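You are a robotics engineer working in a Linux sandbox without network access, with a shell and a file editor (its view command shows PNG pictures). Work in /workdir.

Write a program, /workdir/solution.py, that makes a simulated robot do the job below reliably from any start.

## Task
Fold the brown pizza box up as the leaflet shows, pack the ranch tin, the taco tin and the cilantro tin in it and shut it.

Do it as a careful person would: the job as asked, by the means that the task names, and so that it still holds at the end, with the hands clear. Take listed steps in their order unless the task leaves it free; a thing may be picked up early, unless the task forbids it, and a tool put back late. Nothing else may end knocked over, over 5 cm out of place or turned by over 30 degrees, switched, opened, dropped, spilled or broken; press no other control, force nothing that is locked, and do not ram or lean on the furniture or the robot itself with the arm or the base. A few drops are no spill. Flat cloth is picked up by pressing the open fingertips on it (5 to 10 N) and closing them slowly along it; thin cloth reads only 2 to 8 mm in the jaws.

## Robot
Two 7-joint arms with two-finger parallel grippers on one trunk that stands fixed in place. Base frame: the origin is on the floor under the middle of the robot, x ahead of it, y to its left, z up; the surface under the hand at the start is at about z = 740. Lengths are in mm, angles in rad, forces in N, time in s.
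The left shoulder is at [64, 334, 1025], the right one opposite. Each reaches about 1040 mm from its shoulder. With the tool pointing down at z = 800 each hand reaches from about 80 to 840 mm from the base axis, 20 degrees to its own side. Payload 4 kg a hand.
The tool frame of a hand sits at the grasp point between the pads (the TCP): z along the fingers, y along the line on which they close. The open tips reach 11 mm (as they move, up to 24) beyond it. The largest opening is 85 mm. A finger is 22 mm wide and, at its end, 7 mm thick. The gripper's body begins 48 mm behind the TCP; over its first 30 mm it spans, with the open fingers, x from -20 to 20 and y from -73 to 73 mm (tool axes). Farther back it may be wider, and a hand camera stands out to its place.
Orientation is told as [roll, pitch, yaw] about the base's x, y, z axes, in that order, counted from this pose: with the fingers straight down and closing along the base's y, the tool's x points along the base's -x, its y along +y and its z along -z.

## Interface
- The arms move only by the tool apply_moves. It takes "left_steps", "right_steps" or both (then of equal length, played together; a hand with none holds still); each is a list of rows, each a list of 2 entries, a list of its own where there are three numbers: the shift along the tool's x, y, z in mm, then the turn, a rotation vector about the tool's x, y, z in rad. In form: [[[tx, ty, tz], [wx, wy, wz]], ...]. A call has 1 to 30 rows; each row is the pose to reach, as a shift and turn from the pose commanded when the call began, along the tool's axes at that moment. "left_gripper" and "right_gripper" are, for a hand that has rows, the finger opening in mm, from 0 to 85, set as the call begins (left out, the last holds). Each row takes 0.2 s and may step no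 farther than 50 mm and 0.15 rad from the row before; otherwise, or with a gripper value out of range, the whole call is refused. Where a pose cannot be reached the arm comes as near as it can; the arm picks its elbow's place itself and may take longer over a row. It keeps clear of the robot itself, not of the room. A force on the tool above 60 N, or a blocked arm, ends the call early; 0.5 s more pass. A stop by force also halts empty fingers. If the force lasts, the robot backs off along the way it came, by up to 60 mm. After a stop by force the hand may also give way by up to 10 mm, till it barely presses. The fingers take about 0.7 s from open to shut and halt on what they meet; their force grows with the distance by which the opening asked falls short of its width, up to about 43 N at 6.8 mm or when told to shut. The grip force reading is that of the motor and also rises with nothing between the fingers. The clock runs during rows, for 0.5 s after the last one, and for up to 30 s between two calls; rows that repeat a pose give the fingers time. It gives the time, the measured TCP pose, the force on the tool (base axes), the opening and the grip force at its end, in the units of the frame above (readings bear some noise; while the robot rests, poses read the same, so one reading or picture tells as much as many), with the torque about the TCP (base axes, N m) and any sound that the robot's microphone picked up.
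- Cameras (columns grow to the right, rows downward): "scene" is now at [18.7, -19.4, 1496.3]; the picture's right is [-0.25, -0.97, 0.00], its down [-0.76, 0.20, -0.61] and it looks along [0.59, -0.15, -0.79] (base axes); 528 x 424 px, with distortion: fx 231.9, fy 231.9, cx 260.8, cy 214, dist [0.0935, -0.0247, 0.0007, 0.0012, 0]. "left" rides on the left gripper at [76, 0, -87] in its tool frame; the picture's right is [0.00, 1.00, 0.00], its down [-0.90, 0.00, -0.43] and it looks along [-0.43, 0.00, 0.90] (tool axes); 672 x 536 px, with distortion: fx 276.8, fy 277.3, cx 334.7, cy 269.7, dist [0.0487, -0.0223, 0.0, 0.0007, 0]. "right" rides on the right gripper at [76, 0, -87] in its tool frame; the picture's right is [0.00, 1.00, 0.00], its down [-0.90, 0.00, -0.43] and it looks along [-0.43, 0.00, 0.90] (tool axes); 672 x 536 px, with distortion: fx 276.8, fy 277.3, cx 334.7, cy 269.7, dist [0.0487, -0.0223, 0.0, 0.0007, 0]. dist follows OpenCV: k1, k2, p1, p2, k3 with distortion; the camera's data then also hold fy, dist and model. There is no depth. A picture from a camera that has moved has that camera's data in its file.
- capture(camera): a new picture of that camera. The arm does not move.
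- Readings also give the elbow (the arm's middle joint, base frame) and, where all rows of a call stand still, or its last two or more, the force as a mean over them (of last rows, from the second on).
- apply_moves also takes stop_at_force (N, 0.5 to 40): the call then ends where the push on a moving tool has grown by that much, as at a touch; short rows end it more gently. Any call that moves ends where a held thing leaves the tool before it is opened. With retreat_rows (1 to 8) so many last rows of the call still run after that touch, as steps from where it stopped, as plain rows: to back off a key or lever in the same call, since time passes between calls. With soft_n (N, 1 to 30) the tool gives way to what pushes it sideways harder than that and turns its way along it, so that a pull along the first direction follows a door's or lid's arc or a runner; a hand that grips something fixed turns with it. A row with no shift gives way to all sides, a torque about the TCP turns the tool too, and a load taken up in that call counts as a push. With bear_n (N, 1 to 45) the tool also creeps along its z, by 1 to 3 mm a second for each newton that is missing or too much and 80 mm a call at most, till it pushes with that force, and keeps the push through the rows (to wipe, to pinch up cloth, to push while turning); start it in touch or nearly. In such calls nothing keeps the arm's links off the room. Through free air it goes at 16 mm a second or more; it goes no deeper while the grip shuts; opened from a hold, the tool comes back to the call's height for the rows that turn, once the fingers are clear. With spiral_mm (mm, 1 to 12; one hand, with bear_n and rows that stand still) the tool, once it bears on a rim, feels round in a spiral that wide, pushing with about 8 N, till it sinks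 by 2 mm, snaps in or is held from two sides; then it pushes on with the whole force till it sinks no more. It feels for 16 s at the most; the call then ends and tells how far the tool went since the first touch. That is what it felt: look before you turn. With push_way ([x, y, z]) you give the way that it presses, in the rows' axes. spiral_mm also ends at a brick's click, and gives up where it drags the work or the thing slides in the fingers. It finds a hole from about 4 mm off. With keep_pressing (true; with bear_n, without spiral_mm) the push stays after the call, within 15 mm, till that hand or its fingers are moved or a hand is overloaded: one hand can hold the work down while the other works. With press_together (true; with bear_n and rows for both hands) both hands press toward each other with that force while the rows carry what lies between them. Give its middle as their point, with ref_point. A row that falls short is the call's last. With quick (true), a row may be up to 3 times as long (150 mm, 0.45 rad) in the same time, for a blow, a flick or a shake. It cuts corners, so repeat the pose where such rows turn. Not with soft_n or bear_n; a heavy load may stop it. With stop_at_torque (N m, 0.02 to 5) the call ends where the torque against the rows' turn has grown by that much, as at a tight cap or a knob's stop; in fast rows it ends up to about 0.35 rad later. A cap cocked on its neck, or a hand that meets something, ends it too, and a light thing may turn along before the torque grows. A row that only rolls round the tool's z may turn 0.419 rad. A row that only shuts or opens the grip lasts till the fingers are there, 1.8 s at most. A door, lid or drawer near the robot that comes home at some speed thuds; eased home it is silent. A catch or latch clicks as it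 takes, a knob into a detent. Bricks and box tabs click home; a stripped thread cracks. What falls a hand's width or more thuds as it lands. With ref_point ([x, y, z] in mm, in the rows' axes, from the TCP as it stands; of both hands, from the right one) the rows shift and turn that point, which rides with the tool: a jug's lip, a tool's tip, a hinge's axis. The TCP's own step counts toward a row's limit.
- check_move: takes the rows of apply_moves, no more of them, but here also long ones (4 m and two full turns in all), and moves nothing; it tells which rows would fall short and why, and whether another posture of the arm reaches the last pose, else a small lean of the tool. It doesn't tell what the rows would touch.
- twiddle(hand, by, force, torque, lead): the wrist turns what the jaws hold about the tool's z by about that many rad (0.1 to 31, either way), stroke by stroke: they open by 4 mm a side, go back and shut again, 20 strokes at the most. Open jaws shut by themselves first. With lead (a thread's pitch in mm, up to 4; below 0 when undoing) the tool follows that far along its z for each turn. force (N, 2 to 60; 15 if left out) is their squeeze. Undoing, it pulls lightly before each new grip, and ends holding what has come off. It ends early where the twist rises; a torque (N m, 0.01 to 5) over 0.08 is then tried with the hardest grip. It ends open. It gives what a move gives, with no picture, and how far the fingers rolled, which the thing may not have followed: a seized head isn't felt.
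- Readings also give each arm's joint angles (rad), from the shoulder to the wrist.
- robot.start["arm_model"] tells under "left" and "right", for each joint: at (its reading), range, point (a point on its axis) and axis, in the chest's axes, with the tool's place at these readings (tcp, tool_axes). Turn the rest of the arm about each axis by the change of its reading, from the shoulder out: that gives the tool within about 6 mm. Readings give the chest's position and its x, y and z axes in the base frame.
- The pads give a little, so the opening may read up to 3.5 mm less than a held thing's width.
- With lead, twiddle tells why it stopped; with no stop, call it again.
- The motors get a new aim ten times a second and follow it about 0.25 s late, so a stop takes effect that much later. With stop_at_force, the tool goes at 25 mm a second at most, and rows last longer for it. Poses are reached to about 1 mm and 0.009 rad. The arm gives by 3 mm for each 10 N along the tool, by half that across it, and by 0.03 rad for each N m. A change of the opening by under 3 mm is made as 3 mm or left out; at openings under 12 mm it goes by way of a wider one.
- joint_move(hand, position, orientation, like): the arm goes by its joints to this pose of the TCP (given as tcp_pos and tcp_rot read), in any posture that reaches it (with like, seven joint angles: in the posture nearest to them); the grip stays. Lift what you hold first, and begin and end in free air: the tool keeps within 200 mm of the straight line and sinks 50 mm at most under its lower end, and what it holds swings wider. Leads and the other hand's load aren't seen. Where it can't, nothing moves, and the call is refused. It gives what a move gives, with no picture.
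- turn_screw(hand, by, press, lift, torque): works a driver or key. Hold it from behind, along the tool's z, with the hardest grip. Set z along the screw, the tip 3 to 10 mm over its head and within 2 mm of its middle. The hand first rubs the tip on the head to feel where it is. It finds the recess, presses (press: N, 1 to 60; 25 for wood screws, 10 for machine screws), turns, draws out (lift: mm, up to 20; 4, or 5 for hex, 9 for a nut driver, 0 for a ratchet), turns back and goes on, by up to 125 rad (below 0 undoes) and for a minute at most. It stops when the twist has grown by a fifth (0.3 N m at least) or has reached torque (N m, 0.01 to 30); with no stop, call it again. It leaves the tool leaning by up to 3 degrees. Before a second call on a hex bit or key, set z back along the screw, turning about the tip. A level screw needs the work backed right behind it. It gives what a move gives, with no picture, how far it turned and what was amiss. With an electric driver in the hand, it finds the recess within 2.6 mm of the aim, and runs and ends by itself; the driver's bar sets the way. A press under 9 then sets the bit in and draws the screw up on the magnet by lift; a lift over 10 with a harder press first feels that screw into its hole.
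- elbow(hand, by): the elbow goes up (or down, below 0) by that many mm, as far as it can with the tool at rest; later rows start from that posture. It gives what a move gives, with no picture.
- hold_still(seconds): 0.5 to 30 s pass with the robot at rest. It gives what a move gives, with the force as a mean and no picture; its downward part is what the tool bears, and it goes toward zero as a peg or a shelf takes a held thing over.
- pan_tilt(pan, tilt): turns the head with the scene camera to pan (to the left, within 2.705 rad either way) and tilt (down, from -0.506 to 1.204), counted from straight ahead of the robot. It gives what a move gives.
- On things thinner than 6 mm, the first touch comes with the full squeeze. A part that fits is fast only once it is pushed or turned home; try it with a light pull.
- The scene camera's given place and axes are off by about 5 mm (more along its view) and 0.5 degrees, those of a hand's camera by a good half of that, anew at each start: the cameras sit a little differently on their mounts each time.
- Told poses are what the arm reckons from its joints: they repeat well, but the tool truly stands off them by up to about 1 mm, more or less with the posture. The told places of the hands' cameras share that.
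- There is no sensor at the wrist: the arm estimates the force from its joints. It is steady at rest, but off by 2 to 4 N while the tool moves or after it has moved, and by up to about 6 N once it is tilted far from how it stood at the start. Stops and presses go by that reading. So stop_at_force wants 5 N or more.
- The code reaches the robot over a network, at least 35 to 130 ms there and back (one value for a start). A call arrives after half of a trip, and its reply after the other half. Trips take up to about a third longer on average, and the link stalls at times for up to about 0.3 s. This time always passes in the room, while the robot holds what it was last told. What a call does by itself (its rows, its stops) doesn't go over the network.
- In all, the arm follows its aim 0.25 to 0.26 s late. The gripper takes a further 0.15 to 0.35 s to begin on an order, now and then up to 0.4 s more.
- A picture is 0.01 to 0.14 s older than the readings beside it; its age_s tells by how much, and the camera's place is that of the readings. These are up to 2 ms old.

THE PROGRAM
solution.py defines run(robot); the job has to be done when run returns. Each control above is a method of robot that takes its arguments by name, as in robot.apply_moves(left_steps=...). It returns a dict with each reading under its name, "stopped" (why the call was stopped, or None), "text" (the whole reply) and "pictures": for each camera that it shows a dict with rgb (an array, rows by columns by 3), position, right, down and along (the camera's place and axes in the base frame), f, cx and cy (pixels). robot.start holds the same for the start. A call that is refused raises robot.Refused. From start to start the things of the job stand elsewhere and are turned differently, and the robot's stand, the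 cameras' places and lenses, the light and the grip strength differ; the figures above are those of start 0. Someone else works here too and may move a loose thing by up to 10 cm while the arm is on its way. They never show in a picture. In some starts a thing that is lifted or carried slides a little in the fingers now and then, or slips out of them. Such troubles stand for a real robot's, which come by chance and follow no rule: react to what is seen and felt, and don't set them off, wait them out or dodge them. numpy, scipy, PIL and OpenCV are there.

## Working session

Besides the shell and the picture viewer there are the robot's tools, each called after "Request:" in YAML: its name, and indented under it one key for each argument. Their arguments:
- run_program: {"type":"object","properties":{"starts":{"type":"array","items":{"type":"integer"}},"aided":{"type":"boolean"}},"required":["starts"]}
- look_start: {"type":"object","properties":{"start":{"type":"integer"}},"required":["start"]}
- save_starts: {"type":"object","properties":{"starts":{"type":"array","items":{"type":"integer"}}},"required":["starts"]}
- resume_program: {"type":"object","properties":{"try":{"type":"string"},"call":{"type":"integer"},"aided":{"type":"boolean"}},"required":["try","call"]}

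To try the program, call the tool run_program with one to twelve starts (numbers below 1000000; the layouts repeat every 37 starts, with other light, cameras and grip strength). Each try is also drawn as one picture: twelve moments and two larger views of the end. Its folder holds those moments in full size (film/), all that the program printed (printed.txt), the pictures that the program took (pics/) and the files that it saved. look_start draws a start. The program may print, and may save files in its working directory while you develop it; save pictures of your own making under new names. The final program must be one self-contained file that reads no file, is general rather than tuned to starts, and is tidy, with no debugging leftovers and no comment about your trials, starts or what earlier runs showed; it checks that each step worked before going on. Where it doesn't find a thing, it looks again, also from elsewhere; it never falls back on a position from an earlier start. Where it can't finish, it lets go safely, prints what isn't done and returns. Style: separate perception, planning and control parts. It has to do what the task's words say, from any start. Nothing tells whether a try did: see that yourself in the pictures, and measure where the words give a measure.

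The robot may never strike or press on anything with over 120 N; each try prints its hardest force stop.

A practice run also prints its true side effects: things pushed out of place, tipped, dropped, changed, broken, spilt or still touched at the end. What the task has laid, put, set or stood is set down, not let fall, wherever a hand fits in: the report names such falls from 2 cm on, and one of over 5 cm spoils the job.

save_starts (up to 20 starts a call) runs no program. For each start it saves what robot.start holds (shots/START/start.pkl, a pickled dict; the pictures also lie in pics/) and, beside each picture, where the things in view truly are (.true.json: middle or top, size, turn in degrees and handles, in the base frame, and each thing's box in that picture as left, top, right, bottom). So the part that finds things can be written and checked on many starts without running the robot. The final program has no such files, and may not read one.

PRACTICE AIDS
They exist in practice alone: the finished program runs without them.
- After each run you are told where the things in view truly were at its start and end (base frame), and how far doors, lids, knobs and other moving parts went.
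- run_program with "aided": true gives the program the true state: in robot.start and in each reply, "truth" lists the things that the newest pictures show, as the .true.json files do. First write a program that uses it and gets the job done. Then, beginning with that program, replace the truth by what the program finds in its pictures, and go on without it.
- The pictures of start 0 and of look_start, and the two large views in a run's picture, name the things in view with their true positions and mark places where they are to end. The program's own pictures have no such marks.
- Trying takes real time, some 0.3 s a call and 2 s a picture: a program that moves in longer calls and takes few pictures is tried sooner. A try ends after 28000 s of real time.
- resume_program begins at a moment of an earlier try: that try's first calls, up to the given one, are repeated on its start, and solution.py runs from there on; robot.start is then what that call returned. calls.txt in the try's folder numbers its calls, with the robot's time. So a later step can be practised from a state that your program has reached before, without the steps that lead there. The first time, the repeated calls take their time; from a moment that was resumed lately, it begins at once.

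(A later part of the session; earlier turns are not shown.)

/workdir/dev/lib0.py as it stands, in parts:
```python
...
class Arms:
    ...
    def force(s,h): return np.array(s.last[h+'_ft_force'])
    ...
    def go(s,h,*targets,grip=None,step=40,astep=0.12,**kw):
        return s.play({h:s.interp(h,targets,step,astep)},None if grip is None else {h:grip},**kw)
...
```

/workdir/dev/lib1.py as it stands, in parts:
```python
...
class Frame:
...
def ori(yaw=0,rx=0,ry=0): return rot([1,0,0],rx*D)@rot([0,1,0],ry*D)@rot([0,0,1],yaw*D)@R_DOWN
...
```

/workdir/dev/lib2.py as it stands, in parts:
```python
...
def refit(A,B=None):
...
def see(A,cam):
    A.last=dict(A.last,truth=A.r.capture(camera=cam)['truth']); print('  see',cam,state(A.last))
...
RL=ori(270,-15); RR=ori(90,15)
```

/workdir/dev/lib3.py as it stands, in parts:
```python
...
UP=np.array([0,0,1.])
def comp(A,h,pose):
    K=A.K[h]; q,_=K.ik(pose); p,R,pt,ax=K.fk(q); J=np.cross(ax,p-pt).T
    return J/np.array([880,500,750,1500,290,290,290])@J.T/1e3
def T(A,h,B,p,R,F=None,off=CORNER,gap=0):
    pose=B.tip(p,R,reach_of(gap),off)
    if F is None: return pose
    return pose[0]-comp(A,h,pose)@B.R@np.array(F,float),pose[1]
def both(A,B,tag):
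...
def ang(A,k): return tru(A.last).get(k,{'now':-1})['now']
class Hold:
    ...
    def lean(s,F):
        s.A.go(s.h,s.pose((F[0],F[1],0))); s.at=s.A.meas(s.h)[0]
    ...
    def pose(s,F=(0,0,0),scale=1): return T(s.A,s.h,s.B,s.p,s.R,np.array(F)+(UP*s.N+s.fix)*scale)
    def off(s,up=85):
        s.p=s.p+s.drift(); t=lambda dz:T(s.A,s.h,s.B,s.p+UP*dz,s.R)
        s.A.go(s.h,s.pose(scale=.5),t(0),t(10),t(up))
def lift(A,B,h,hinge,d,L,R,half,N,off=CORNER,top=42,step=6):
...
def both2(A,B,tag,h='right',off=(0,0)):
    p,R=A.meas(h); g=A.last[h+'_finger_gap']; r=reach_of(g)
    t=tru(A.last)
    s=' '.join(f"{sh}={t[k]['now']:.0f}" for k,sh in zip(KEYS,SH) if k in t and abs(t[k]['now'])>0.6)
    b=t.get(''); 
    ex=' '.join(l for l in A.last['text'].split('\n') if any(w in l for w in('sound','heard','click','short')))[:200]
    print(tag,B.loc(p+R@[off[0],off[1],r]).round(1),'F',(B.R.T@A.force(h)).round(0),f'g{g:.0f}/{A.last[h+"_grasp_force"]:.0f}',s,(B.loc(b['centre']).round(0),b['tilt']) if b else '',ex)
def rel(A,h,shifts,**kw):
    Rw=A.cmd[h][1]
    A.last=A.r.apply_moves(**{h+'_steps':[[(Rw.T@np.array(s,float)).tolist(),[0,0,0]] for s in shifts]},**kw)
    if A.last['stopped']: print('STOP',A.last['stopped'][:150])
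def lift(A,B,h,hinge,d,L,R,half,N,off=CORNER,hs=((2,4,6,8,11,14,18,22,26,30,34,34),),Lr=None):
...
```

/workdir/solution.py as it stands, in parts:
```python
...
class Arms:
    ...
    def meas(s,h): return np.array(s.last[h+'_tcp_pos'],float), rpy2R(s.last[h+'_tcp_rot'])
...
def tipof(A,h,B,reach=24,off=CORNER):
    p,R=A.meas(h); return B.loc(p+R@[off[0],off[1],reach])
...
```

```bash
cd /workdir && ./L2 | sed 's/[LR]\(s\|fe\)=\(89\|9[0-9]\) //g; s/fw=90 top=77 in=102//'
```

```text
/workdir/runs/035_start24
 see right box 516,31,741 y-3 t0 
 right t 198.3 p [527.1 205. 903.4] err [0.7 0.2 0.2] F [ 1.7 0.5 -0.9] gap 0.0 q [ 0.83 0.95 0.16 0.84 -0.33 1.18 -2.29]
hold | l [ 0.5 299.9 126.9] F[1. 3. 1.] g0 | r [ 0.6 179.4 1.7] F[ 1. 3. 25.] g0 | box 516,31,741 y-3 t0 top=77 in=102 t 201.4 
 see left box 516,31,741 y-3 t0 top=77 in=102
 down [132.7 243.1 -0.3] F [ 5. -0. 7.] g0/21 top=78 in=101 
 loaded [131.3 243.2 -0. ] F [16. -1. 7.] g0/21 top=78 in=101 (([ 0., -0., 2.]), 0) 
 lifted [122. 244.8 20.5] F [12. 2. 2.] g0/21 top=78 in=101 Rw=32 (([ 1., -0., 2.]), 0) 
 err [-0.2 0.7 1.9]
 let go [143.7 245.7 11.9] F [ 1. -1. 1.] g0/21 in=101 Rw=11 (([ 1., -0., 2.]), 0) 
 over | l [ 61.2 244. 13.4] F[ 3. -1. 5.] g0 | r [ -0.5 179.3 1.7] F[-7. 2. 25.] g0 | 517,31,742 top=78 in=101 Rw=156 t 215.3 
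 back | l [112.8 245.2 87.9] F[ 2. -0. 2.] g0 | in=100 Rw=91 t 223.1 
 down [-136.3 245.4 0.2] F [-10. 2. 3.] g0/21 top=78 in=100 Rw=91 (([ 1., -0., 2.]), 0) 
 loaded [-131.8 247.8 0.9] F [-14. 4. 1.] g0/21 top=78 in=100 Lw=1 Rw=91 (([ 0., -0., 2.]), 0) 
 lifted [-118.2 248.2 28.4] F [-12. 3. 5.] g0/21 top=78 in=100 Lw=45 Rw=91 (([ 0., -0., 2.]), 0) 
 err [ 0.7 -1. 0.3]
 let go [-143.2 244. 10.3] F [0. 1. 2.] g0/21 top=78 in=100 Lw=19 Rw=91 (([ 0., -0., 2.]), 0) 
 over | l [-61.4 244.8 11.4] F[-3. 3. 5.] g0 | r [ 4.9 177.9 1.8] F[10. -1. 24.] g0 | 514,30,742 y-5 Lw=159 t 240.1 
 back | l [-108.7 244.3 87.7] F[ 1. -0. 1.] g0 | Lw=93 t 247.3 
 see left box 514,30,742 y-5 t0 top=78 in=100 Lw=93 Rw=91
 down [ 0.8 348.6 -0.1] F [-0. 3. 7.] g0/16 top=78 in=100 Lw=93 Rw=91 (([-2., -1., 2.]), 0) 
 loaded [ 0.8 348.5 0.1] F [-2. 16. 8.] g0/16 top=78 in=100 Lw=93 Rw=91 (([-2., -1., 2.]), 0) 
 lifted [ 0.1 340.3 23.9] F [-2. 13. 5.] g0/16 top=79 in=100 Lw=93 Rw=91 flap=35 (([-1., -2., 2.]), 0) 
 err [-0.4 -0.2 0.6]
 let go [ -0.5 360.4 10.6] F [0. 1. 2.] g0/21 top=79 in=100 Lw=93 Rw=91 flap=13 (([-2., -3., 2.]), 0) 
 over | l [ -1.4 288.6 9.9] F[1. 2. 3.] g0 | r [ 3.6 176.4 1.5] F[ 4. -7. 22.] g0 | 513,29,742 top=79 flap=167 t 263.0 
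 back | l [ -0.6 339.8 88.6] F[-2. 0. 0.] g0 | flap=98 t 270.2 
 see left box 512,29,742 y-5 t0 fw=90 top=79 in=100 Lw=93 Rw=91 flap=98
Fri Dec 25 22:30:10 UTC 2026
129 276.3 s capture
```

```bash
cd /workdir && cat >> dev/lib3.py <<'EOF'
def lidpose(A,B,th,R=RL,push=2,x=0,r=138):
    lam=min(th/2,15) if th<=105 else th-90; be=(th-lam)*D; a=th*D
    u=np.array([0,np.cos(a),np.sin(a)]); n=np.array([0,-np.sin(a),np.cos(a)]); hg=np.array([x,86.6+49*np.cos(be),1.5+49*np.sin(be)])
    zt=R[:,2]; fn=-R[:,0]*np.sign(R[1,0])
    if n@zt<0:
        e=hg+u*164-n*1.5; o=min(22,(e[2]-11*fn[2]-4)/-zt[2]); p=e-fn*(11-push)+zt*o
    else:
        c=hg+u*r-n*1.5; p=c-n*(11*abs(n@fn)-push)
    return T(A,'left',B,p,R,off=(0,0))
class WallHold(Hold):
    def __init__(s,A,B,N=20):
        s.A,s.B,s.h=A,B,'right'; s.R=RR; s.p=np.array([0,-102.6,49.]); s.fix=np.zeros(3); s.N=N
        t=lambda dz:T(A,s.h,B,s.p+UP*dz,s.R)
        A.go(s.h,t(50),t(15),t(4),t(0),*[s.pose(scale=k) for k in (.33,.66,1)],grip=0); s.lean((0,0)); both(A,B,'hold')
EOF
./mk <<'EOF'
def run(robot):
    A=Arms(robot)
    see(A,'left'); B=refit(A)
    H=WallHold(A,B)
    see(A,'right')
    lift(A,B,'left',(0,86.6),(0,-1),213.4,ori(270,2),11,8,(0,0),hs=((3,6,10,15,20,28,36,44,52,60,68,68),))
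    see(A,'left')
    A.go('left',lidpose(A,B,5,push=-14),lidpose(A,B,5,push=-3),*[lidpose(A,B,a,push=3) for a in (7,10,15,22,30,40,50,60,70,80,90,100)],step=20); both(A,B,'100')
    for a in (110,120,130,140,150,158,164,170,175,180):
        A.go('left',lidpose(A,B,a),step=15); both(A,B,f'{a}')
        if np.linalg.norm(A.force('left'))>20: break
    see(A,'right')
    A.last=robot.hold_still(seconds=5); both(A,B,'dwell')
    p,R=A.cmd['left']
    for dz in (5,10,20,40,80,130):
        A.go('left',(p+UP*dz,R),step=10); both(A,B,f'up {dz}')
    H.off(50)
    see(A,'right'); see(A,'left')
EOF
```

```text
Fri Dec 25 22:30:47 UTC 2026
```

Request:
resume_program:
  try: "runs/035_start24"
  call: 128
  aided: true

```text
start 24: the program ran to its end; ended at 317 s after 31 calls; force stops 0; side effects: none; picture: runs/036_start24/film.png
truly, at the start (base frame, mm): brown pizza box middle [517.0, 32.0, 741.0], turned -2.0 degrees; ranch tin middle [513.0, -328.0, 758.0], turned -118.0 degrees; brown pizza box inside top [517.0, 33.0, 743.0], turned -2.0 degrees; taco tin middle [602.0, -349.0, 758.0], turned -111.0 degrees; cilantro tin middle [678.0, -400.0, 758.0], turned -104.0 degrees; brown pizza box left side middle [401.0, 36.0, 741.0], turned to 0.0 degrees (shut 90.0, open 0.0); brown pizza box left front ear middle [397.0, -76.0, 741.0], turned to -0.0 degrees (shut 90.0, open 0.0); brown pizza box left back ear middle [405.0, 147.0, 741.0], turned to 0.0 degrees (shut 90.0, open 0.0); brown pizza box front wall middle [513.0, -80.0, 741.0], turned to -0.0 degrees (shut 90.0, open 0.0); brown pizza box wall top middle [512.0, -107.0, 741.0], turned to -0.0 degrees (shut 90.0, open 0.0); brown pizza box inner wall middle [511.0, -135.0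, 741.0], turned to 0.0 degrees (shut 90.0, open 0.0); brown pizza box back wall middle [521.0, 143.0, 741.0], turned to -0.0 degrees (shut 90.0, open 0.0); seasoning board middle [599.0, -357.0, 744.0], turned -113.0 degrees; brown pizza box right side middle [633.0, 27.0, 741.0], turned to 0.0 degrees (shut 90.0, open 0.0); brown pizza box left lid wing middle [419.0, 256.0, 741.0], turned to 0.0 degrees (shut 90.0, open 0.0); brown pizza box right front ear middle [629.0, -85.0, 741.0], turned to -0.0 degrees (shut 90.0, open 0.0)
truly, at the end (base frame, mm): brown pizza box middle [512.0, 27.0, 742.0], turned -5.0 degrees; ranch tin middle [513.0, -328.0, 758.0], turned -118.0 degrees; brown pizza box inside top [512.0, 28.0, 743.0], turned -5.0 degrees; taco tin middle [602.0, -349.0, 758.0], turned -111.0 degrees; cilantro tin middle [678.0, -400.0, 758.0], turned -104.0 degrees; brown pizza box wall top middle [504.0, -57.0, 791.0], turned to 80.7 degrees (shut 90.0, open 0.0); brown pizza box inner wall middle [505.0, -53.0, 767.0], turned to 98.4 degrees (shut 90.0, open 0.0); brown pizza box front wall middle [504.0, -60.0, 766.0], turned to 89.5 degrees (shut 90.0, open 0.0); brown pizza box right side middle [602.0, 19.0, 766.0], turned to 91.3 degrees (shut 90.0, open 0.0); brown pizza box left side middle [421.0, 35.0, 766.0], turned to 90.3 degrees (shut 90.0, open 0.0); brown pizza box right back ear middle [582.0, 101.0, 765.0], turned to 96.3 degrees (shut 90.0, open 0.0); brown pizza box left back ear middle [455.0, 112.0, 766.0], turned to 96.6 degrees (shut 90.0, open 0.0); brown pizza box back wall middle [521.0, 137.0, 742.0], turned to -0.0 degrees (shut 90.0, open 0.0); seasoning board middle [599.0, -357.0, 744.0], turned -113.0 degrees;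 brown pizza box lid middle [531.0, 243.0, 741.0], turned to 0.0 degrees (shut 90.0, open 0.0); brown pizza box right lid wing middle [617.0, 239.0, 761.0], turned to 90.9 degrees (shut 90.0, open 0.0)
truly, parts that move: brown pizza box left side turns from 90 (shut) to 0 (open) degrees: 0 at the start, 0 to 90.4 on the way, 90.3 at the end; brown pizza box left front ear turns from 90 (shut) to 0 (open) degrees: -0 at the start, -0 to -0 on the way, -0 at the end; brown pizza box left back ear turns from 90 (shut) to 0 (open) degrees: 0 at the start, 0 to 96.7 on the way, 96.6 at the end; brown pizza box front wall turns from 90 (shut) to 0 (open) degrees: -0 at the start, -0 to 89.6 on the way, 89.5 at the end; brown pizza box wall top turns from 90 (shut) to 0 (open) degrees: -0 at the start, -0 to 80.7 on the way, 80.7 at the end; brown pizza box inner wall turns from 90 (shut) to 0 (open) degrees: 0 at the start, 0 to 102 on the way, 98.4 at the end; brown pizza box back wall turns from 90 (shut) to 0 (open) degrees: -0 at the start, -1.4 to 9.6 on the way, -0 at the end; brown pizza box right side turns from 90 (shut) to 0 (open) degrees: 0 at the start, 0 to 91.4 on the way, 91.3 at the end
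```

```bash
cd /workdir && ./L2 | sed 's/[LR]\(s\|fe\)=\(89\|9[0-9]\) //g; s/fw=90 top=77 in=102//'
```

```text
/workdir/runs/036_start24
 see left box 512,29,742 y-5 t0 fw=90 top=79 in=100 Lw=93 Rw=91 flap=98
hold | l [ -4. 353.6 107.5] F[0. 1. 1.] g0 | r [ -1.3 -104.1 46.3] F[ 3. 4. 12.] g0 | box 512,29,743 y-5 t1 fw=90 top=80 in=98 Lw=93 Rw=91 flap=98 t 279.0 heard: click, click
 see right box 512,29,743 y-5 t1 fw=90 top=80 in=98 bw=-1 Lw=93 Rw=91 flap=98
 down [ -0.4 310. 0.3] F [1. 6. 6.] g0/16 fw=90 top=80 in=98 bw=-1 Lw=93 Rw=91 flap=98 (([-0., -0., 3.]), 1) 
 loaded [ -0.3 309.6 0.3] F [1. 7. 6.] g0/16 fw=90 top=80 in=98 bw=-1 Lw=93 Rw=91 flap=98 (([ 0., -1., 3.]), 1) 
 lifted [ -1.3 296.3 66.1] F [-1. 4. 1.] g0/16 fw=90 top=80 in=98 bw=10 lid=11 Lw=93 Rw=91 flap=98 (([ 0., -2., 1.]), 0) 
 err [-0.1 0.5 0.3]
 let go [ -0.1 322.6 10.3] F [-1. 1. 1.] g0/21 fw=90 top=81 in=98 Lw=93 Rw=91 flap=98 (([ 0., -2., 2.]), 0) 
 see left box 512,27,742 y-5 t0 fw=90 top=81 in=98 Lw=93 Rw=91 flap=98
100 | l [ 0.6 85.3 184.5] F[0. 1. 1.] g0 | r [ -1.8 -106.1 46.3] F[ 1. -0. 12.] g0 | 512,26,741 t0 top=81 t 293.8 
110 | l [ 0.5 57. 179.4] F[ 1. 0. -0.] g0 | t 294.8 
120 | l [ 0.8 33.9 169.7] F[ 1. -0. 2.] g0 | t 295.7 
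130 | l [ 1.4 12.1 156.4] F[1. 1. 0.] g0 | t 296.6 
140 | l [ 1.3 -6.3 138.8] F[1. 0. 0.] g0 | t 297.6 
150 | l [ 1.1 -21.5 117.8] F[ 1. -0. 1.] g0 | t 298.5 
158 | l [ 0.7 -30.9 99.7] F[ 1. -0. 3.] g0 | t 299.5 
164 | l [ 0.6 -36.5 84.4] F[ 1. -1. 2.] g0 | t 300.4 
170 | l [ 1.2 -39.3 70.9] F[ 2. -1. 2.] g0 | t 301.2 
175 | l [ 1.1 -40.6 61. ] F[2. 2. 1.] g0 | t 301.9 
180 | l [ 1.2 -40.5 49.4] F[2. 1. 2.] g0 | 512,26,742 t 302.6 
 see right box 512,26,742 y-5 t0 fw=90 top=81 in=98 Lw=93 Rw=91
dwell | t 308.3 
up 5 | l [ 1.4 -41.8 53.9] F[1. 1. 1.] g0 | t 309.0 
up 10 | l [ 1.2 -41.1 59.4] F[2. 2. 0.] g0 | t 309.8 
up 20 | l [ 1.4 -40.6 69. ] F[1. 0. 0.] g0 | t 310.5 
up 40 | l [ 1.2 -41.8 90. ] F[ 3. -0. 0.] g0 | 512,27,742 t 311.5 
up 80 | l [ 1.3 -41.3 129.3] F[1. 0. 1.] g0 | t 312.8 
up 130 | l [ 0.7 -41.4 179.3] F[ 0. -0. -1.] g0 | t 314.4 
 see right box 512,27,742 y-5 t0 fw=90 top=81 in=98 Rw=91
 see left box 512,27,742 y-5 t0 fw=90 top=81 in=98 Rw=91
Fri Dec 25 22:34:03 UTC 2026
159 316.5 s capture
```

```bash
cd /workdir
cat >> dev/lib3.py <<'EOF'
def lid_up(A,B):
    h='left'; R=ori(270,2); d=np.array([0,-1.,0]); N=8
    t=lambda p,F=None:T(A,h,B,p,R,F,(0,0)); e=np.array([0,311.,0]); s=e-d*7
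    A.go(h,t(s+UP*75),t(s+UP*15),t(s+UP*3),t(s,UP*2),t(e-d*1,UP*2-d*2),t(e,UP*2-d*5),grip=0); both2(A,B,' down',h)
    dw=B.R@d; p0,Rw=A.cmd[h]; way=(Rw.T@dw).tolist()
    rel(A,h,[np.zeros(3)]*4,bear_n=N,push_way=way); both2(A,B,' loaded',h)
    arc=lambda z:UP*z+dw*(170-np.sqrt(170**2-max(0,z-3)**2))
    rel(A,h,[arc(z) for z in (3,6,10,15,20,27,34,41,48,55,62,69,76,82,88,94,100,105,110,110)],bear_n=N,push_way=way); both2(A,B,' lifted',h)
    p,_=A.meas(h); A.cmd[h]=(p-comp(A,h,(p,Rw))@A.force(h),Rw); c=tipof(A,h,B,24,(0,0))
    A.go(h,T(A,h,B,c+[0,-12,0],ori(270,-4),off=(0,0)),T(A,h,B,c+[0,-24,3],ori(270,-10),off=(0,0)),step=6); both2(A,B,' under',h)
EOF
./mk <<'EOF'
def run(robot):
    A=Arms(robot)
    see(A,'left'); B=refit(A)
    H=WallHold(A,B,24)
    see(A,'right')
    lid_up(A,B)
    A.go('left',*[lidpose(A,B,a,push=3) for a in (52,60,70,80,90,100)],step=20); both(A,B,'100')
    if ang(A,'back wall')<30: return
    for a in (110,120,130,140,150,158,164,170,175,180):
        A.go('left',lidpose(A,B,a),step=15); both(A,B,f'{a}')
        if a==130: see(A,'right')
        if np.linalg.norm(A.force('left'))>20: break
    see(A,'right')
    A.last=robot.hold_still(seconds=5); both(A,B,'dwell')
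    p,R=A.cmd['left']
    for dz in (5,10,20,40,80,130):
        A.go('left',(p+UP*dz,R),step=10); both(A,B,f'up {dz}')
    H.off(50)
    see(A,'right'); see(A,'left')
EOF
sed -i 's/s.p=np.array(\[0,-102.6,49.\])/s.p=np.array([0,-100.6,48.])/' dev/lib3.py solution.py
```

```text
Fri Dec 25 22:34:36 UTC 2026
```

Request:
resume_program:
  try: "runs/035_start24"
  call: 128
  aided: true

```text
start 24: the program ran to its end; ended at 292 s after 9 calls; force stops 0; side effects: kit box roll is still touched; picture: runs/037_start24/film.png
truly, at the start (base frame, mm): brown pizza box middle [517.0, 32.0, 741.0], turned -2.0 degrees; ranch tin middle [513.0, -328.0, 758.0], turned -118.0 degrees; brown pizza box inside top [517.0, 33.0, 743.0], turned -2.0 degrees; taco tin middle [602.0, -349.0, 758.0], turned -111.0 degrees; cilantro tin middle [678.0, -400.0, 758.0], turned -104.0 degrees; brown pizza box left side middle [401.0, 36.0, 741.0], turned to 0.0 degrees (shut 90.0, open 0.0); brown pizza box left front ear middle [397.0, -76.0, 741.0], turned to -0.0 degrees (shut 90.0, open 0.0); brown pizza box left back ear middle [405.0, 147.0, 741.0], turned to 0.0 degrees (shut 90.0, open 0.0); brown pizza box front wall middle [513.0, -80.0, 741.0], turned to -0.0 degrees (shut 90.0, open 0.0); brown pizza box wall top middle [512.0, -107.0, 741.0], turned to -0.0 degrees (shut 90.0, open 0.0); brown pizza box inner wall middle [511.0, -135.0, 741.0], turned to 0.0 degrees (shut 90.0, open 0.0); brown pizza box back wall middle [521.0, 143.0, 741.0], turned to -0.0 degrees (shut 90.0, open 0.0); seasoning board middle [599.0, -357.0, 744.0], turned -113.0 degrees; brown pizza box right side middle [633.0, 27.0, 741.0], turned to 0.0 degrees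 (shut 90.0, open 0.0); brown pizza box left lid wing middle [419.0, 256.0, 741.0], turned to 0.0 degrees (shut 90.0, open 0.0); brown pizza box right front ear middle [629.0, -85.0, 741.0], turned to -0.0 degrees (shut 90.0, open 0.0)
truly, at the end (base frame, mm): brown pizza box middle [511.0, 27.0, 742.0], turned -5.0 degrees; ranch tin middle [513.0, -328.0, 758.0], turned -118.0 degrees; brown pizza box inside top [511.0, 29.0, 743.0], turned -5.0 degrees; taco tin middle [602.0, -349.0, 758.0], turned -111.0 degrees; cilantro tin middle [678.0, -400.0, 758.0], turned -104.0 degrees; brown pizza box wall top middle [504.0, -56.0, 791.0], turned to 80.8 degrees (shut 90.0, open 0.0); brown pizza box front wall middle [504.0, -59.0, 766.0], turned to 89.5 degrees (shut 90.0, open 0.0); brown pizza box inner wall middle [504.0, -52.0, 767.0], turned to 98.3 degrees (shut 90.0, open 0.0); brown pizza box left side middle [420.0, 35.0, 766.0], turned to 90.3 degrees (shut 90.0, open 0.0); brown pizza box right side middle [602.0, 19.0, 766.0], turned to 91.3 degrees (shut 90.0, open 0.0); brown pizza box left back ear middle [454.0, 112.0, 766.0], turned to 96.6 degrees (shut 90.0, open 0.0); brown pizza box right back ear middle [582.0, 101.0, 766.0], turned to 96.3 degrees (shut 90.0, open 0.0); brown pizza box back wall middle [521.0, 138.0, 742.0], turned to -0.3 degrees (shut 90.0, open 0.0); brown pizza box right lid wing middle [616.0, 225.0, 792.0], turned to 91.0 degrees (shut 90.0, open 0.0); brown pizza box lid middle [530.0, 237.0, 773.0], turned to 23.1 degrees (shut 90.0, open 0.0); brown pizza box left lid wing middle [444.0, 240.0, 792.0], turned to 92.7 degrees (shut 90.0, open 0.0)
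truly, parts that move: brown pizza box left side turns from 90 (shut) to 0 (open) degrees: 0 at the start, 0 to 90.3 on the way, 90.3 at the end; brown pizza box left front ear turns from 90 (shut) to 0 (open) degrees: -0 at the start, -0 to -0 on the way, -0 at the end; brown pizza box left back ear turns from 90 (shut) to 0 (open) degrees: 0 at the start, 0 to 96.6 on the way, 96.6 at the end; brown pizza box front wall turns from 90 (shut) to 0 (open) degrees: -0 at the start, -0 to 89.5 on the way, 89.5 at the end; brown pizza box wall top turns from 90 (shut) to 0 (open) degrees: -0 at the start, -0 to 80.8 on the way, 80.8 at the end; brown pizza box inner wall turns from 90 (shut) to 0 (open) degrees: 0 at the start, 0 to 100.4 on the way, 98.3 at the end; brown pizza box back wall turns from 90 (shut) to 0 (open) degrees: -0 at the start, -1.7 to 12.3 on the way, -0.3 at the end; brown pizza box right side turns from 90 (shut) to 0 (open) degrees: 0 at the start, 0 to 91.3 on the way, 91.3 at the end
```

```bash
cd /workdir && ./L2 | sed 's/[LR]\(s\|fe\)=\(89\|9[0-9]\) //g; s/fw=[0-9]* top=[0-9]* in=[0-9]*//'
```

```text
/workdir/runs/037_start24
 see left box 512,29,742 y-5 t0 top=79 in=100 Lw=93 Rw=91 flap=98
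hold | l [ -5.2 353.7 107.5] F[0. 1. 0.] g0 | r [ -0.3 -102.1 47.1] F[ 4. 4. 16.] g0 | box 512,29,744 y-5 t2 top=80 in=98 bw=-1 Lw=93 Rw=91 flap=98 t 279.2 heard: click, click
 see right box 512,29,744 y-5 t2  bw=-1 Lw=93 Rw=91 flap=98
 down [ -0.5 310.2 0.3] F [0. 6. 3.] g0/16  bw=-2 lid=-1 Lw=93 Rw=91 flap=98 (([-0., 0., 3.]), 1) 
 loaded [ -0.5 309.9 0.3] F [-1. 7. 3.] g0/16  bw=-2 lid=-1 Lw=93 Rw=91 flap=98 (([ 0., -1., 4.]), 1) 
 lifted [ -1. 273. 109.1] F [-1. 4. 2.] g0/16  bw=12 lid=25 Lw=93 Rw=91 flap=98 (([-1., -2., 1.]), 0) 
 under [ -0.3 254.5 116.3] F [-1. 9. 8.] g0/16  lid=47 Lw=93 Rw=91 flap=98 (([-1., -2., 1.]), 0) 
100 | l [ 0.7 87.3 184.2] F[-0. 1. 0.] g0 | 511,27,742 t0 fw=90 top=81 lid=23 t 291.6 
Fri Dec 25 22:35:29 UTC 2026
137 291.6 s apply_moves
```

```bash
cd /workdir && cat >> dev/lib3.py <<'EOF'
def lidpose(A,B,th,R=RL,push=2,x=0,r=125,lam0=33):
    lam=min(th,lam0) if th<=90+lam0 else th-90; be=(th-lam)*D; a=th*D
    u=np.array([0,np.cos(a),np.sin(a)]); n=np.array([0,-np.sin(a),np.cos(a)]); hg=np.array([x,86.6+49*np.cos(be),1.5+49*np.sin(be)])
    zt=R[:,2]; fn=-R[:,0]*np.sign(R[1,0])
    if n@zt<0:
        e=hg+u*164-n*1.5; o=min(164-r,(e[2]-11*fn[2]-4)/-zt[2]); p=e-fn*(11-push)+zt*o
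    else:
        c=hg+u*r-n*1.5; p=c-n*(11*abs(n@fn)-push)
    return T(A,'left',B,p,R,off=(0,0))
def lid_up(A,B):
    h='left'; R=ori(270,2); d=np.array([0,-1.,0]); N=8
    t=lambda p,F=None:T(A,h,B,p,R,F,(0,0)); e=np.array([0,311.,0]); s=e-d*7
    A.go(h,t(s+UP*75),t(s+UP*15),t(s+UP*3),t(s,UP*2),t(e-d*1,UP*2-d*2),t(e,UP*2-d*5),grip=0); both2(A,B,' down',h)
    dw=B.R@d; p0,Rw=A.cmd[h]; way=(Rw.T@dw).tolist()
    rel(A,h,[np.zeros(3)]*4,bear_n=N,push_way=way); both2(A,B,' loaded',h)
    arc=lambda z:UP*z+dw*(160-np.sqrt(160**2-max(0,z-3)**2))
    rel(A,h,[arc(z) for z in (3,6,10,15,20,27,34,41,48,55,62,69,76,82,88,94,100,105,110,114,118,120,120)],bear_n=N,push_way=way); both2(A,B,' lifted',h)
    p,_=A.meas(h); A.cmd[h]=(p-comp(A,h,(p,Rw))@A.force(h),Rw); c=tipof(A,h,B,24,(0,0))
    A.go(h,t(c+[0,10,-8]),t(c+[0,35,-35]),t([0,325,50]),lidpose(A,B,12,push=-22),step=15); both2(A,B,' let go',h)
EOF
./mk <<'EOF'
def run(robot):
    A=Arms(robot)
    see(A,'left'); B=refit(A)
    H=WallHold(A,B,24); H.lean((0,-6))
    see(A,'right')
    lid_up(A,B)
    A.go('left',*[lidpose(A,B,a,push=2) for a in (14,20,26,33,40,50,60)],step=20); both(A,B,'60')
    A.go('left',*[lidpose(A,B,a,push=2) for a in (70,80,90,100)],step=20); both(A,B,'100')
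    if ang(A,'back wall')<30: return
    for a in (110,120,130,140,150,158,164,170,175,180):
        A.go('left',lidpose(A,B,a),step=15); both(A,B,f'{a}')
        if a==130: see(A,'right')
        if np.linalg.norm(A.force('left'))>20: break
    see(A,'right')
    A.last=robot.hold_still(seconds=5); both(A,B,'dwell')
    p,R=A.cmd['left']
    for dz in (5,10,20,40,80,130):
        A.go('left',(p+UP*dz,R),step=10); both(A,B,f'up {dz}')
    H.off(50)
    see(A,'right'); see(A,'left')
EOF
```

```text
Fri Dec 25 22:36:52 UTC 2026
```

Request:
resume_program:
  try: "runs/035_start24"
  call: 128
  aided: true

```text
start 24: the program ran to its end; ended at 321 s after 33 calls; force stops 0; side effects: none; picture: runs/038_start24/film.png
truly, at the start (base frame, mm): brown pizza box middle [517.0, 32.0, 741.0], turned -2.0 degrees; ranch tin middle [513.0, -328.0, 758.0], turned -118.0 degrees; brown pizza box inside top [517.0, 33.0, 743.0], turned -2.0 degrees; taco tin middle [602.0, -349.0, 758.0], turned -111.0 degrees; cilantro tin middle [678.0, -400.0, 758.0], turned -104.0 degrees; brown pizza box left side middle [401.0, 36.0, 741.0], turned to 0.0 degrees (shut 90.0, open 0.0); brown pizza box left front ear middle [397.0, -76.0, 741.0], turned to -0.0 degrees (shut 90.0, open 0.0); brown pizza box left back ear middle [405.0, 147.0, 741.0], turned to 0.0 degrees (shut 90.0, open 0.0); brown pizza box front wall middle [513.0, -80.0, 741.0], turned to -0.0 degrees (shut 90.0, open 0.0); brown pizza box wall top middle [512.0, -107.0, 741.0], turned to -0.0 degrees (shut 90.0, open 0.0); brown pizza box inner wall middle [511.0, -135.0, 741.0], turned to 0.0 degrees (shut 90.0, open 0.0); brown pizza box back wall middle [521.0, 143.0, 741.0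], turned to -0.0 degrees (shut 90.0, open 0.0); seasoning board middle [599.0, -357.0, 744.0], turned -113.0 degrees; brown pizza box right side middle [633.0, 27.0, 741.0], turned to 0.0 degrees (shut 90.0, open 0.0); brown pizza box left lid wing middle [419.0, 256.0, 741.0], turned to 0.0 degrees (shut 90.0, open 0.0); brown pizza box right front ear middle [629.0, -85.0, 741.0], turned to -0.0 degrees (shut 90.0, open 0.0)
truly, at the end (base frame, mm): brown pizza box middle [511.0, 26.0, 741.0], turned -5.0 degrees; ranch tin middle [513.0, -328.0, 758.0], turned -118.0 degrees; brown pizza box inside top [511.0, 28.0, 743.0], turned -5.0 degrees; taco tin middle [602.0, -349.0, 758.0], turned -111.0 degrees; cilantro tin middle [678.0, -400.0, 758.0], turned -104.0 degrees; brown pizza box wall top middle [504.0, -57.0, 791.0], turned to 80.9 degrees (shut 90.0, open 0.0); brown pizza box lid flap middle [517.0, 91.0, 931.0], turned to 97.7 degrees (shut 90.0, open 0.0); brown pizza box inner wall middle [504.0, -53.0, 767.0], turned to 98.2 degrees (shut 90.0, open 0.0); brown pizza box front wall middle [504.0, -61.0, 766.0], turned to 89.5 degrees (shut 90.0, open 0.0); brown pizza box lid middle [520.0, 127.0, 859.0], turned to 52.7 degrees (shut 90.0, open 0.0); brown pizza box left side middle [420.0, 34.0, 766.0], turned to 90.3 degrees (shut 90.0, open 0.0); brown pizza box right side middle [602.0, 18.0, 766.0], turned to 91.3 degrees (shut 90.0, open 0.0); brown pizza box right lid wing middle [605.0, 100.0, 858.0], turned to 90.9 degrees (shut 90.0, open 0.0); brown pizza box left lid wing middle [432.0, 115.0, 858.0], turned to 92.6 degrees (shut 90.0, open 0.0); brown pizza box right back ear middle [582.0, 103.0, 765.0], turned to 91.5 degrees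 (shut 90.0, open 0.0); brown pizza box left back ear middle [455.0, 115.0, 766.0], turned to 89.0 degrees (shut 90.0, open 0.0)
truly, parts that move: brown pizza box left side turns from 90 (shut) to 0 (open) degrees: 0 at the start, 0 to 90.3 on the way, 90.3 at the end; brown pizza box left front ear turns from 90 (shut) to 0 (open) degrees: -0 at the start, -0 to -0 on the way, -0 at the end; brown pizza box left back ear turns from 90 (shut) to 0 (open) degrees: 0 at the start, 0 to 96.6 on the way, 89 at the end; brown pizza box front wall turns from 90 (shut) to 0 (open) degrees: -0 at the start, -0 to 90.6 on the way, 89.5 at the end; brown pizza box wall top turns from 90 (shut) to 0 (open) degrees: -0 at the start, -0 to 80.9 on the way, 80.9 at the end; brown pizza box inner wall turns from 90 (shut) to 0 (open) degrees: 0 at the start, 0 to 100.4 on the way, 98.2 at the end; brown pizza box back wall turns from 90 (shut) to 0 (open) degrees: -0 at the start, -1.4 to 90.7 on the way, 49.5 at the end; brown pizza box right side turns from 90 (shut) to 0 (open) degrees: 0 at the start, 0 to 91.3 on the way, 91.3 at the end
```

```bash
cd /workdir && ./L2 | sed 's/[LR]\(s\|fe\)=\(89\|9[0-9]\) //g; s/fw=[0-9]* top=[0-9]* in=[0-9]*//'
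```

```text
/workdir/runs/038_start24
 see left box 512,29,742 y-5 t0 top=79 in=100 Lw=93 Rw=91 flap=98
hold | l [ -5.2 353.7 107.5] F[0. 1. 0.] g0 | r [ -0.9 -101.9 47. ] F[ 3. 4. 17.] g0 | box 512,29,743 y-5 t1 top=80 in=98 bw=-1 Lw=93 Rw=91 flap=98 t 279.2 
 see right box 512,29,742 y-5 t0  Lw=93 Rw=91 flap=98
 down [ -0.1 310.1 0.2] F [-1. 3. 3.] g0/16  Lw=93 Rw=91 flap=98 (([-0., 0., 2.]), 0) 
 loaded [ -0.1 310.1 0.3] F [-0. 8. 3.] g0/16  Lw=93 Rw=91 flap=98 (([-0., 0., 2.]), 0) 
 lifted [ -1.1 266. 118.7] F [-1. 5. 4.] g0/16  bw=10 lid=33 Lw=93 Rw=91 flap=98 (([ 0., -1., 1.]), 0) 
 let go [ 1.5 324.2 2.6] F [-0. 2. 7.] g0/21  bw=-1 lid=7 Lw=93 Rw=91 flap=98 (([-0., 0., 2.]), 0) 
60 | l [ 1.1 224.4 124. ] F[ 0. 1. -1.] g0 | r [ -1.7 -102.7 47.3] F[ 1. -3. 17.] g0 | 511,25,741 t0 fw=91 top=81 bw=23 lid=36 t 294.8 
100 | l [ 0.5 106.2 169.1] F[ 0. 1. -1.] g0 | bw=62 lid=38 t 297.6 
110 | l [ 0.7 75.2 167.5] F[ 1. -0. 2.] g0 | bw=72 t 298.8 
120 | l [ 1.5 45.5 160.3] F[1. 2. 2.] g0 | bw=83 lid=37 t 299.9 
130 | l [ 0.9 23.4 147.8] F[0. 2. 1.] g0 | bw=91 lid=38 t 300.9 
 see right box 511,25,741 y-5 t0  bw=91 lid=38 Lw=93 Rw=91 flap=98
140 | l [ 0.9 5.7 131.2] F[2. 3. 1.] g0 | lid=48 t 301.9 
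150 | l [ 0.9 -7.9 112.4] F[2. 2. 1.] g0 | lid=59 t 303.0 
158 | l [ 1.2 -16.6 95.8] F[ 1. -0. 3.] g0 | lid=67 t 303.9 
164 | l [ 1.6 -21.3 81.8] F[0. 1. 2.] g0 | lid=73 t 304.8 
170 | l [ 0.7 -23.8 69.8] F[2. 1. 2.] g0 | 511,26,741 lid=80 t 305.5 
175 | l [ 1.7 -25.5 61.1] F[3. 1. 1.] g0 | lid=84 t 306.3 
180 | l [ 1.5 -26. 50.2] F[2. 1. 2.] g0 | bw=90 lid=91 t 307.0 
 see right box 511,26,741 y-5 t0  bw=90 lid=91 Lw=93 Rw=91 flap=98
dwell | lid=90 t 312.6 
up 5 | l [ 1.2 -25.6 54.7] F[0. 1. 1.] g0 | lid=89 t 313.4 
up 10 | l [ 1.3 -25.5 60.2] F[1. 1. 0.] g0 | t 314.1 
up 20 | l [ 0.7 -25.9 69.7] F[ 2. -1. 0.] g0 | t 314.9 
up 40 | l [ 1.7 -26.1 90.4] F[1. 1. 1.] g0 | bw=86 lid=76 t 315.8 
up 80 | l [ 1.3 -26. 130.3] F[ 1. 1. -0.] g0 | bw=83 lid=65 t 317.1 
up 130 | l [ 1. -26.4 180.6] F[2. 1. 1.] g0 | Lbe=89 bw=50 lid=53 t 318.8 
 see right box 511,26,741 y-5 t0 Lbe=89  bw=50 lid=53 Lw=93 Rw=91 flap=98
 see left box 511,26,741 y-5 t0 Lbe=89  lid=53 Lw=93 Rw=91 flap=98
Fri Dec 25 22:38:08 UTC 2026
161 321.1 s capture
```

```bash
cd /workdir && grep -E "30[5-7]\.[0-9] s" runs/038_start24/calls.txt; ./mk <<'EOF'
def run(robot):
    A=Arms(robot)
    B=Frame(511,26,-5*D)
    t=lambda y,z,F=None:T(A,'left',B,[0,y,z],RL,F)
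    A.go('left',t(-15,54),t(-45,54),step=8); both(A,B,'fw')
    for z in (50,47,45,43,41,38,35):
        A.go('left',t(-45,z),t(-45,z)); both(A,B,f'z {z}')
        if np.linalg.norm(A.force('left'))>30: break
    see(A,'right')
    for z in (50,56,70,100,130):
        A.go('left',t(-45,z),step=10); both(A,B,f'up {z}')
    for i in range(3):
        A.last=robot.hold_still(seconds=2); both(A,B,'wait')
EOF
```

```text
148 305.5 s apply_moves
149 306.3 s apply_moves
150 307.0 s apply_moves
151 307.1 s capture
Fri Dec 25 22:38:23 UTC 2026
```

Request:
resume_program:
  try: "runs/038_start24"
  call: 151
  aided: true

```text
start 24: the program ran to its end; ended at 328 s after 17 calls; force stops 0; side effects: kit box roll is still touched; kit box lid is still touched; picture: runs/039_start24/film.png
truly, at the start (base frame, mm): brown pizza box middle [517.0, 32.0, 741.0], turned -2.0 degrees; ranch tin middle [513.0, -328.0, 758.0], turned -118.0 degrees; brown pizza box inside top [517.0, 33.0, 743.0], turned -2.0 degrees; taco tin middle [602.0, -349.0, 758.0], turned -111.0 degrees; cilantro tin middle [678.0, -400.0, 758.0], turned -104.0 degrees; brown pizza box left side middle [401.0, 36.0, 741.0], turned to 0.0 degrees (shut 90.0, open 0.0); brown pizza box left front ear middle [397.0, -76.0, 741.0], turned to -0.0 degrees (shut 90.0, open 0.0); brown pizza box left back ear middle [405.0, 147.0, 741.0], turned to 0.0 degrees (shut 90.0, open 0.0); brown pizza box front wall middle [513.0, -80.0, 741.0], turned to -0.0 degrees (shut 90.0, open 0.0); brown pizza box wall top middle [512.0, -107.0, 741.0], turned to -0.0 degrees (shut 90.0, open 0.0); brown pizza box inner wall middle [511.0, -135.0, 741.0], turned to 0.0 degrees (shut 90.0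, open 0.0); brown pizza box back wall middle [521.0, 143.0, 741.0], turned to -0.0 degrees (shut 90.0, open 0.0); seasoning board middle [599.0, -357.0, 744.0], turned -113.0 degrees; brown pizza box right side middle [633.0, 27.0, 741.0], turned to 0.0 degrees (shut 90.0, open 0.0); brown pizza box left lid wing middle [419.0, 256.0, 741.0], turned to 0.0 degrees (shut 90.0, open 0.0); brown pizza box right front ear middle [629.0, -85.0, 741.0], turned to -0.0 degrees (shut 90.0, open 0.0)
truly, at the end (base frame, mm): brown pizza box middle [511.0, 26.0, 741.0], turned -5.0 degrees; ranch tin middle [513.0, -328.0, 758.0], turned -118.0 degrees; taco tin middle [602.0, -349.0, 758.0], turned -111.0 degrees; cilantro tin middle [678.0, -400.0, 758.0], turned -104.0 degrees; brown pizza box wall top middle [504.0, -56.0, 791.0], turned to 81.4 degrees (shut 90.0, open 0.0); brown pizza box lid flap middle [506.0, -32.0, 852.0], turned to 95.8 degrees (shut 90.0, open 0.0); brown pizza box front wall middle [504.0, -60.0, 766.0], turned to 90.6 degrees (shut 90.0, open 0.0); brown pizza box inner wall middle [504.0, -53.0, 767.0], turned to 97.7 degrees (shut 90.0, open 0.0); brown pizza box lid middle [513.0, 47.0, 830.0], turned to 66.8 degrees (shut 90.0, open 0.0); brown pizza box right lid wing middle [598.0, 27.0, 815.0], turned to 90.9 degrees (shut 90.0, open 0.0); brown pizza box left lid wing middle [426.0, 42.0, 815.0], turned to 92.6 degrees (shut 90.0, open 0.0); brown pizza box left side middle [420.0, 34.0, 766.0], turned to 90.3 degrees (shut 90.0, open 0.0); brown pizza box right side middle [602.0, 18.0, 766.0], turned to 91.2 degrees (shut 90.0, open 0.0); brown pizza box back wall middle [519.0, 115.0, 766.0], turned to 83.7 degrees (shut 90.0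, open 0.0); seasoning board middle [599.0, -357.0, 744.0], turned -113.0 degrees; pizza box leaflet middle [830.0, 46.0, 873.0], turned -93.0 degrees
truly, parts that move: brown pizza box left side turns from 90 (shut) to 0 (open) degrees: 0 at the start, 0 to 90.3 on the way, 90.3 at the end; brown pizza box left front ear turns from 90 (shut) to 0 (open) degrees: -0 at the start, -0 to -0 on the way, -0 at the end; brown pizza box left back ear turns from 90 (shut) to 0 (open) degrees: 0 at the start, 0 to 96.6 on the way, 90 at the end; brown pizza box front wall turns from 90 (shut) to 0 (open) degrees: -0 at the start, -0 to 90.6 on the way, 90.6 at the end; brown pizza box wall top turns from 90 (shut) to 0 (open) degrees: -0 at the start, -0 to 81.4 on the way, 81.4 at the end; brown pizza box inner wall turns from 90 (shut) to 0 (open) degrees: 0 at the start, 0 to 100.4 on the way, 97.7 at the end; brown pizza box back wall turns from 90 (shut) to 0 (open) degrees: -0 at the start, -1.4 to 90.7 on the way, 83.7 at the end; brown pizza box right side turns from 90 (shut) to 0 (open) degrees: 0 at the start, 0 to 91.3 on the way, 91.2 at the end
```

```bash
cd /workdir && ./L2 | sed 's/[LR]\(s\|fe\)=\(89\|9[0-9]\) //g; s/fw=[0-9]* top=[0-9]* in=[0-9]*//'
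```

```text
/workdir/runs/039_start24
fw | l [ 0.1 -40.9 54.3] F[-1. 9. 2.] g0 | r [ -1.2 -100.1 46.8] F[ 0. -6. 16.] g0 | box 511,26,742 y-5 t0  bw=91 lid=88 Lw=93 Rw=91 flap=98 t 309.0 
z 50 | l [ 0.8 -41.5 53.9] F[-2. 10. 8.] g0 | t 310.0 
z 47 | l [ 1.4 -42.4 52.5] F[-2. 10. 11.] g0 | t1 lid=89 t 310.9 
z 45 | l [ 2.2 -42. 50.7] F[ 0. 9. 11.] g0 | lid=90 t 311.9 
z 43 | l [ 2.5 -42.1 49.2] F[ 0. 10. 12.] g0 | 511,26,743 lid=91 t 312.8 
z 41 | t 313.8 
z 38 | l [ 2.9 -40.9 45.9] F[ 1. 11. 12.] g0 | 511,26,741 t0 lid=92 t 314.7 
z 35 | l [ 2.9 -41. 45.7] F[-0. 12. 17.] g0 | t 315.6 
 see right box 511,26,741 y-5 t0  bw=91 lid=92 Lw=93 Rw=91 flap=98
up 50 | l [ 0.9 -39. 46.3] F[ 4. 8. -4.] g0 | bw=89 lid=94 flap=96 t 316.6 
up 56 | l [ 0.6 -40.7 54.5] F[1. 7. 1.] g0 | bw=88 lid=91 t 317.4 
up 70 | l [ 0.8 -42.6 68.6] F[2. 6. 0.] g0 | bw=87 lid=85 t 318.3 
up 100 | l [ -0.5 -44.9 100.6] F[1. 1. 0.] g0 | fw=91 bw=86 lid=75 t 319.5 
up 130 | l [ -0.1 -44.7 130.6] F[ 1. 1. -1.] g0 | bw=84 lid=67 t 320.6 
wait | t 323.1 
wait | t 325.7 
wait | r [ -1.4 -99.3 47.2] F[ 2. -5. 17.] g0 | t 328.2 
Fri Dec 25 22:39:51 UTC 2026
168 328.2 s hold_still
```

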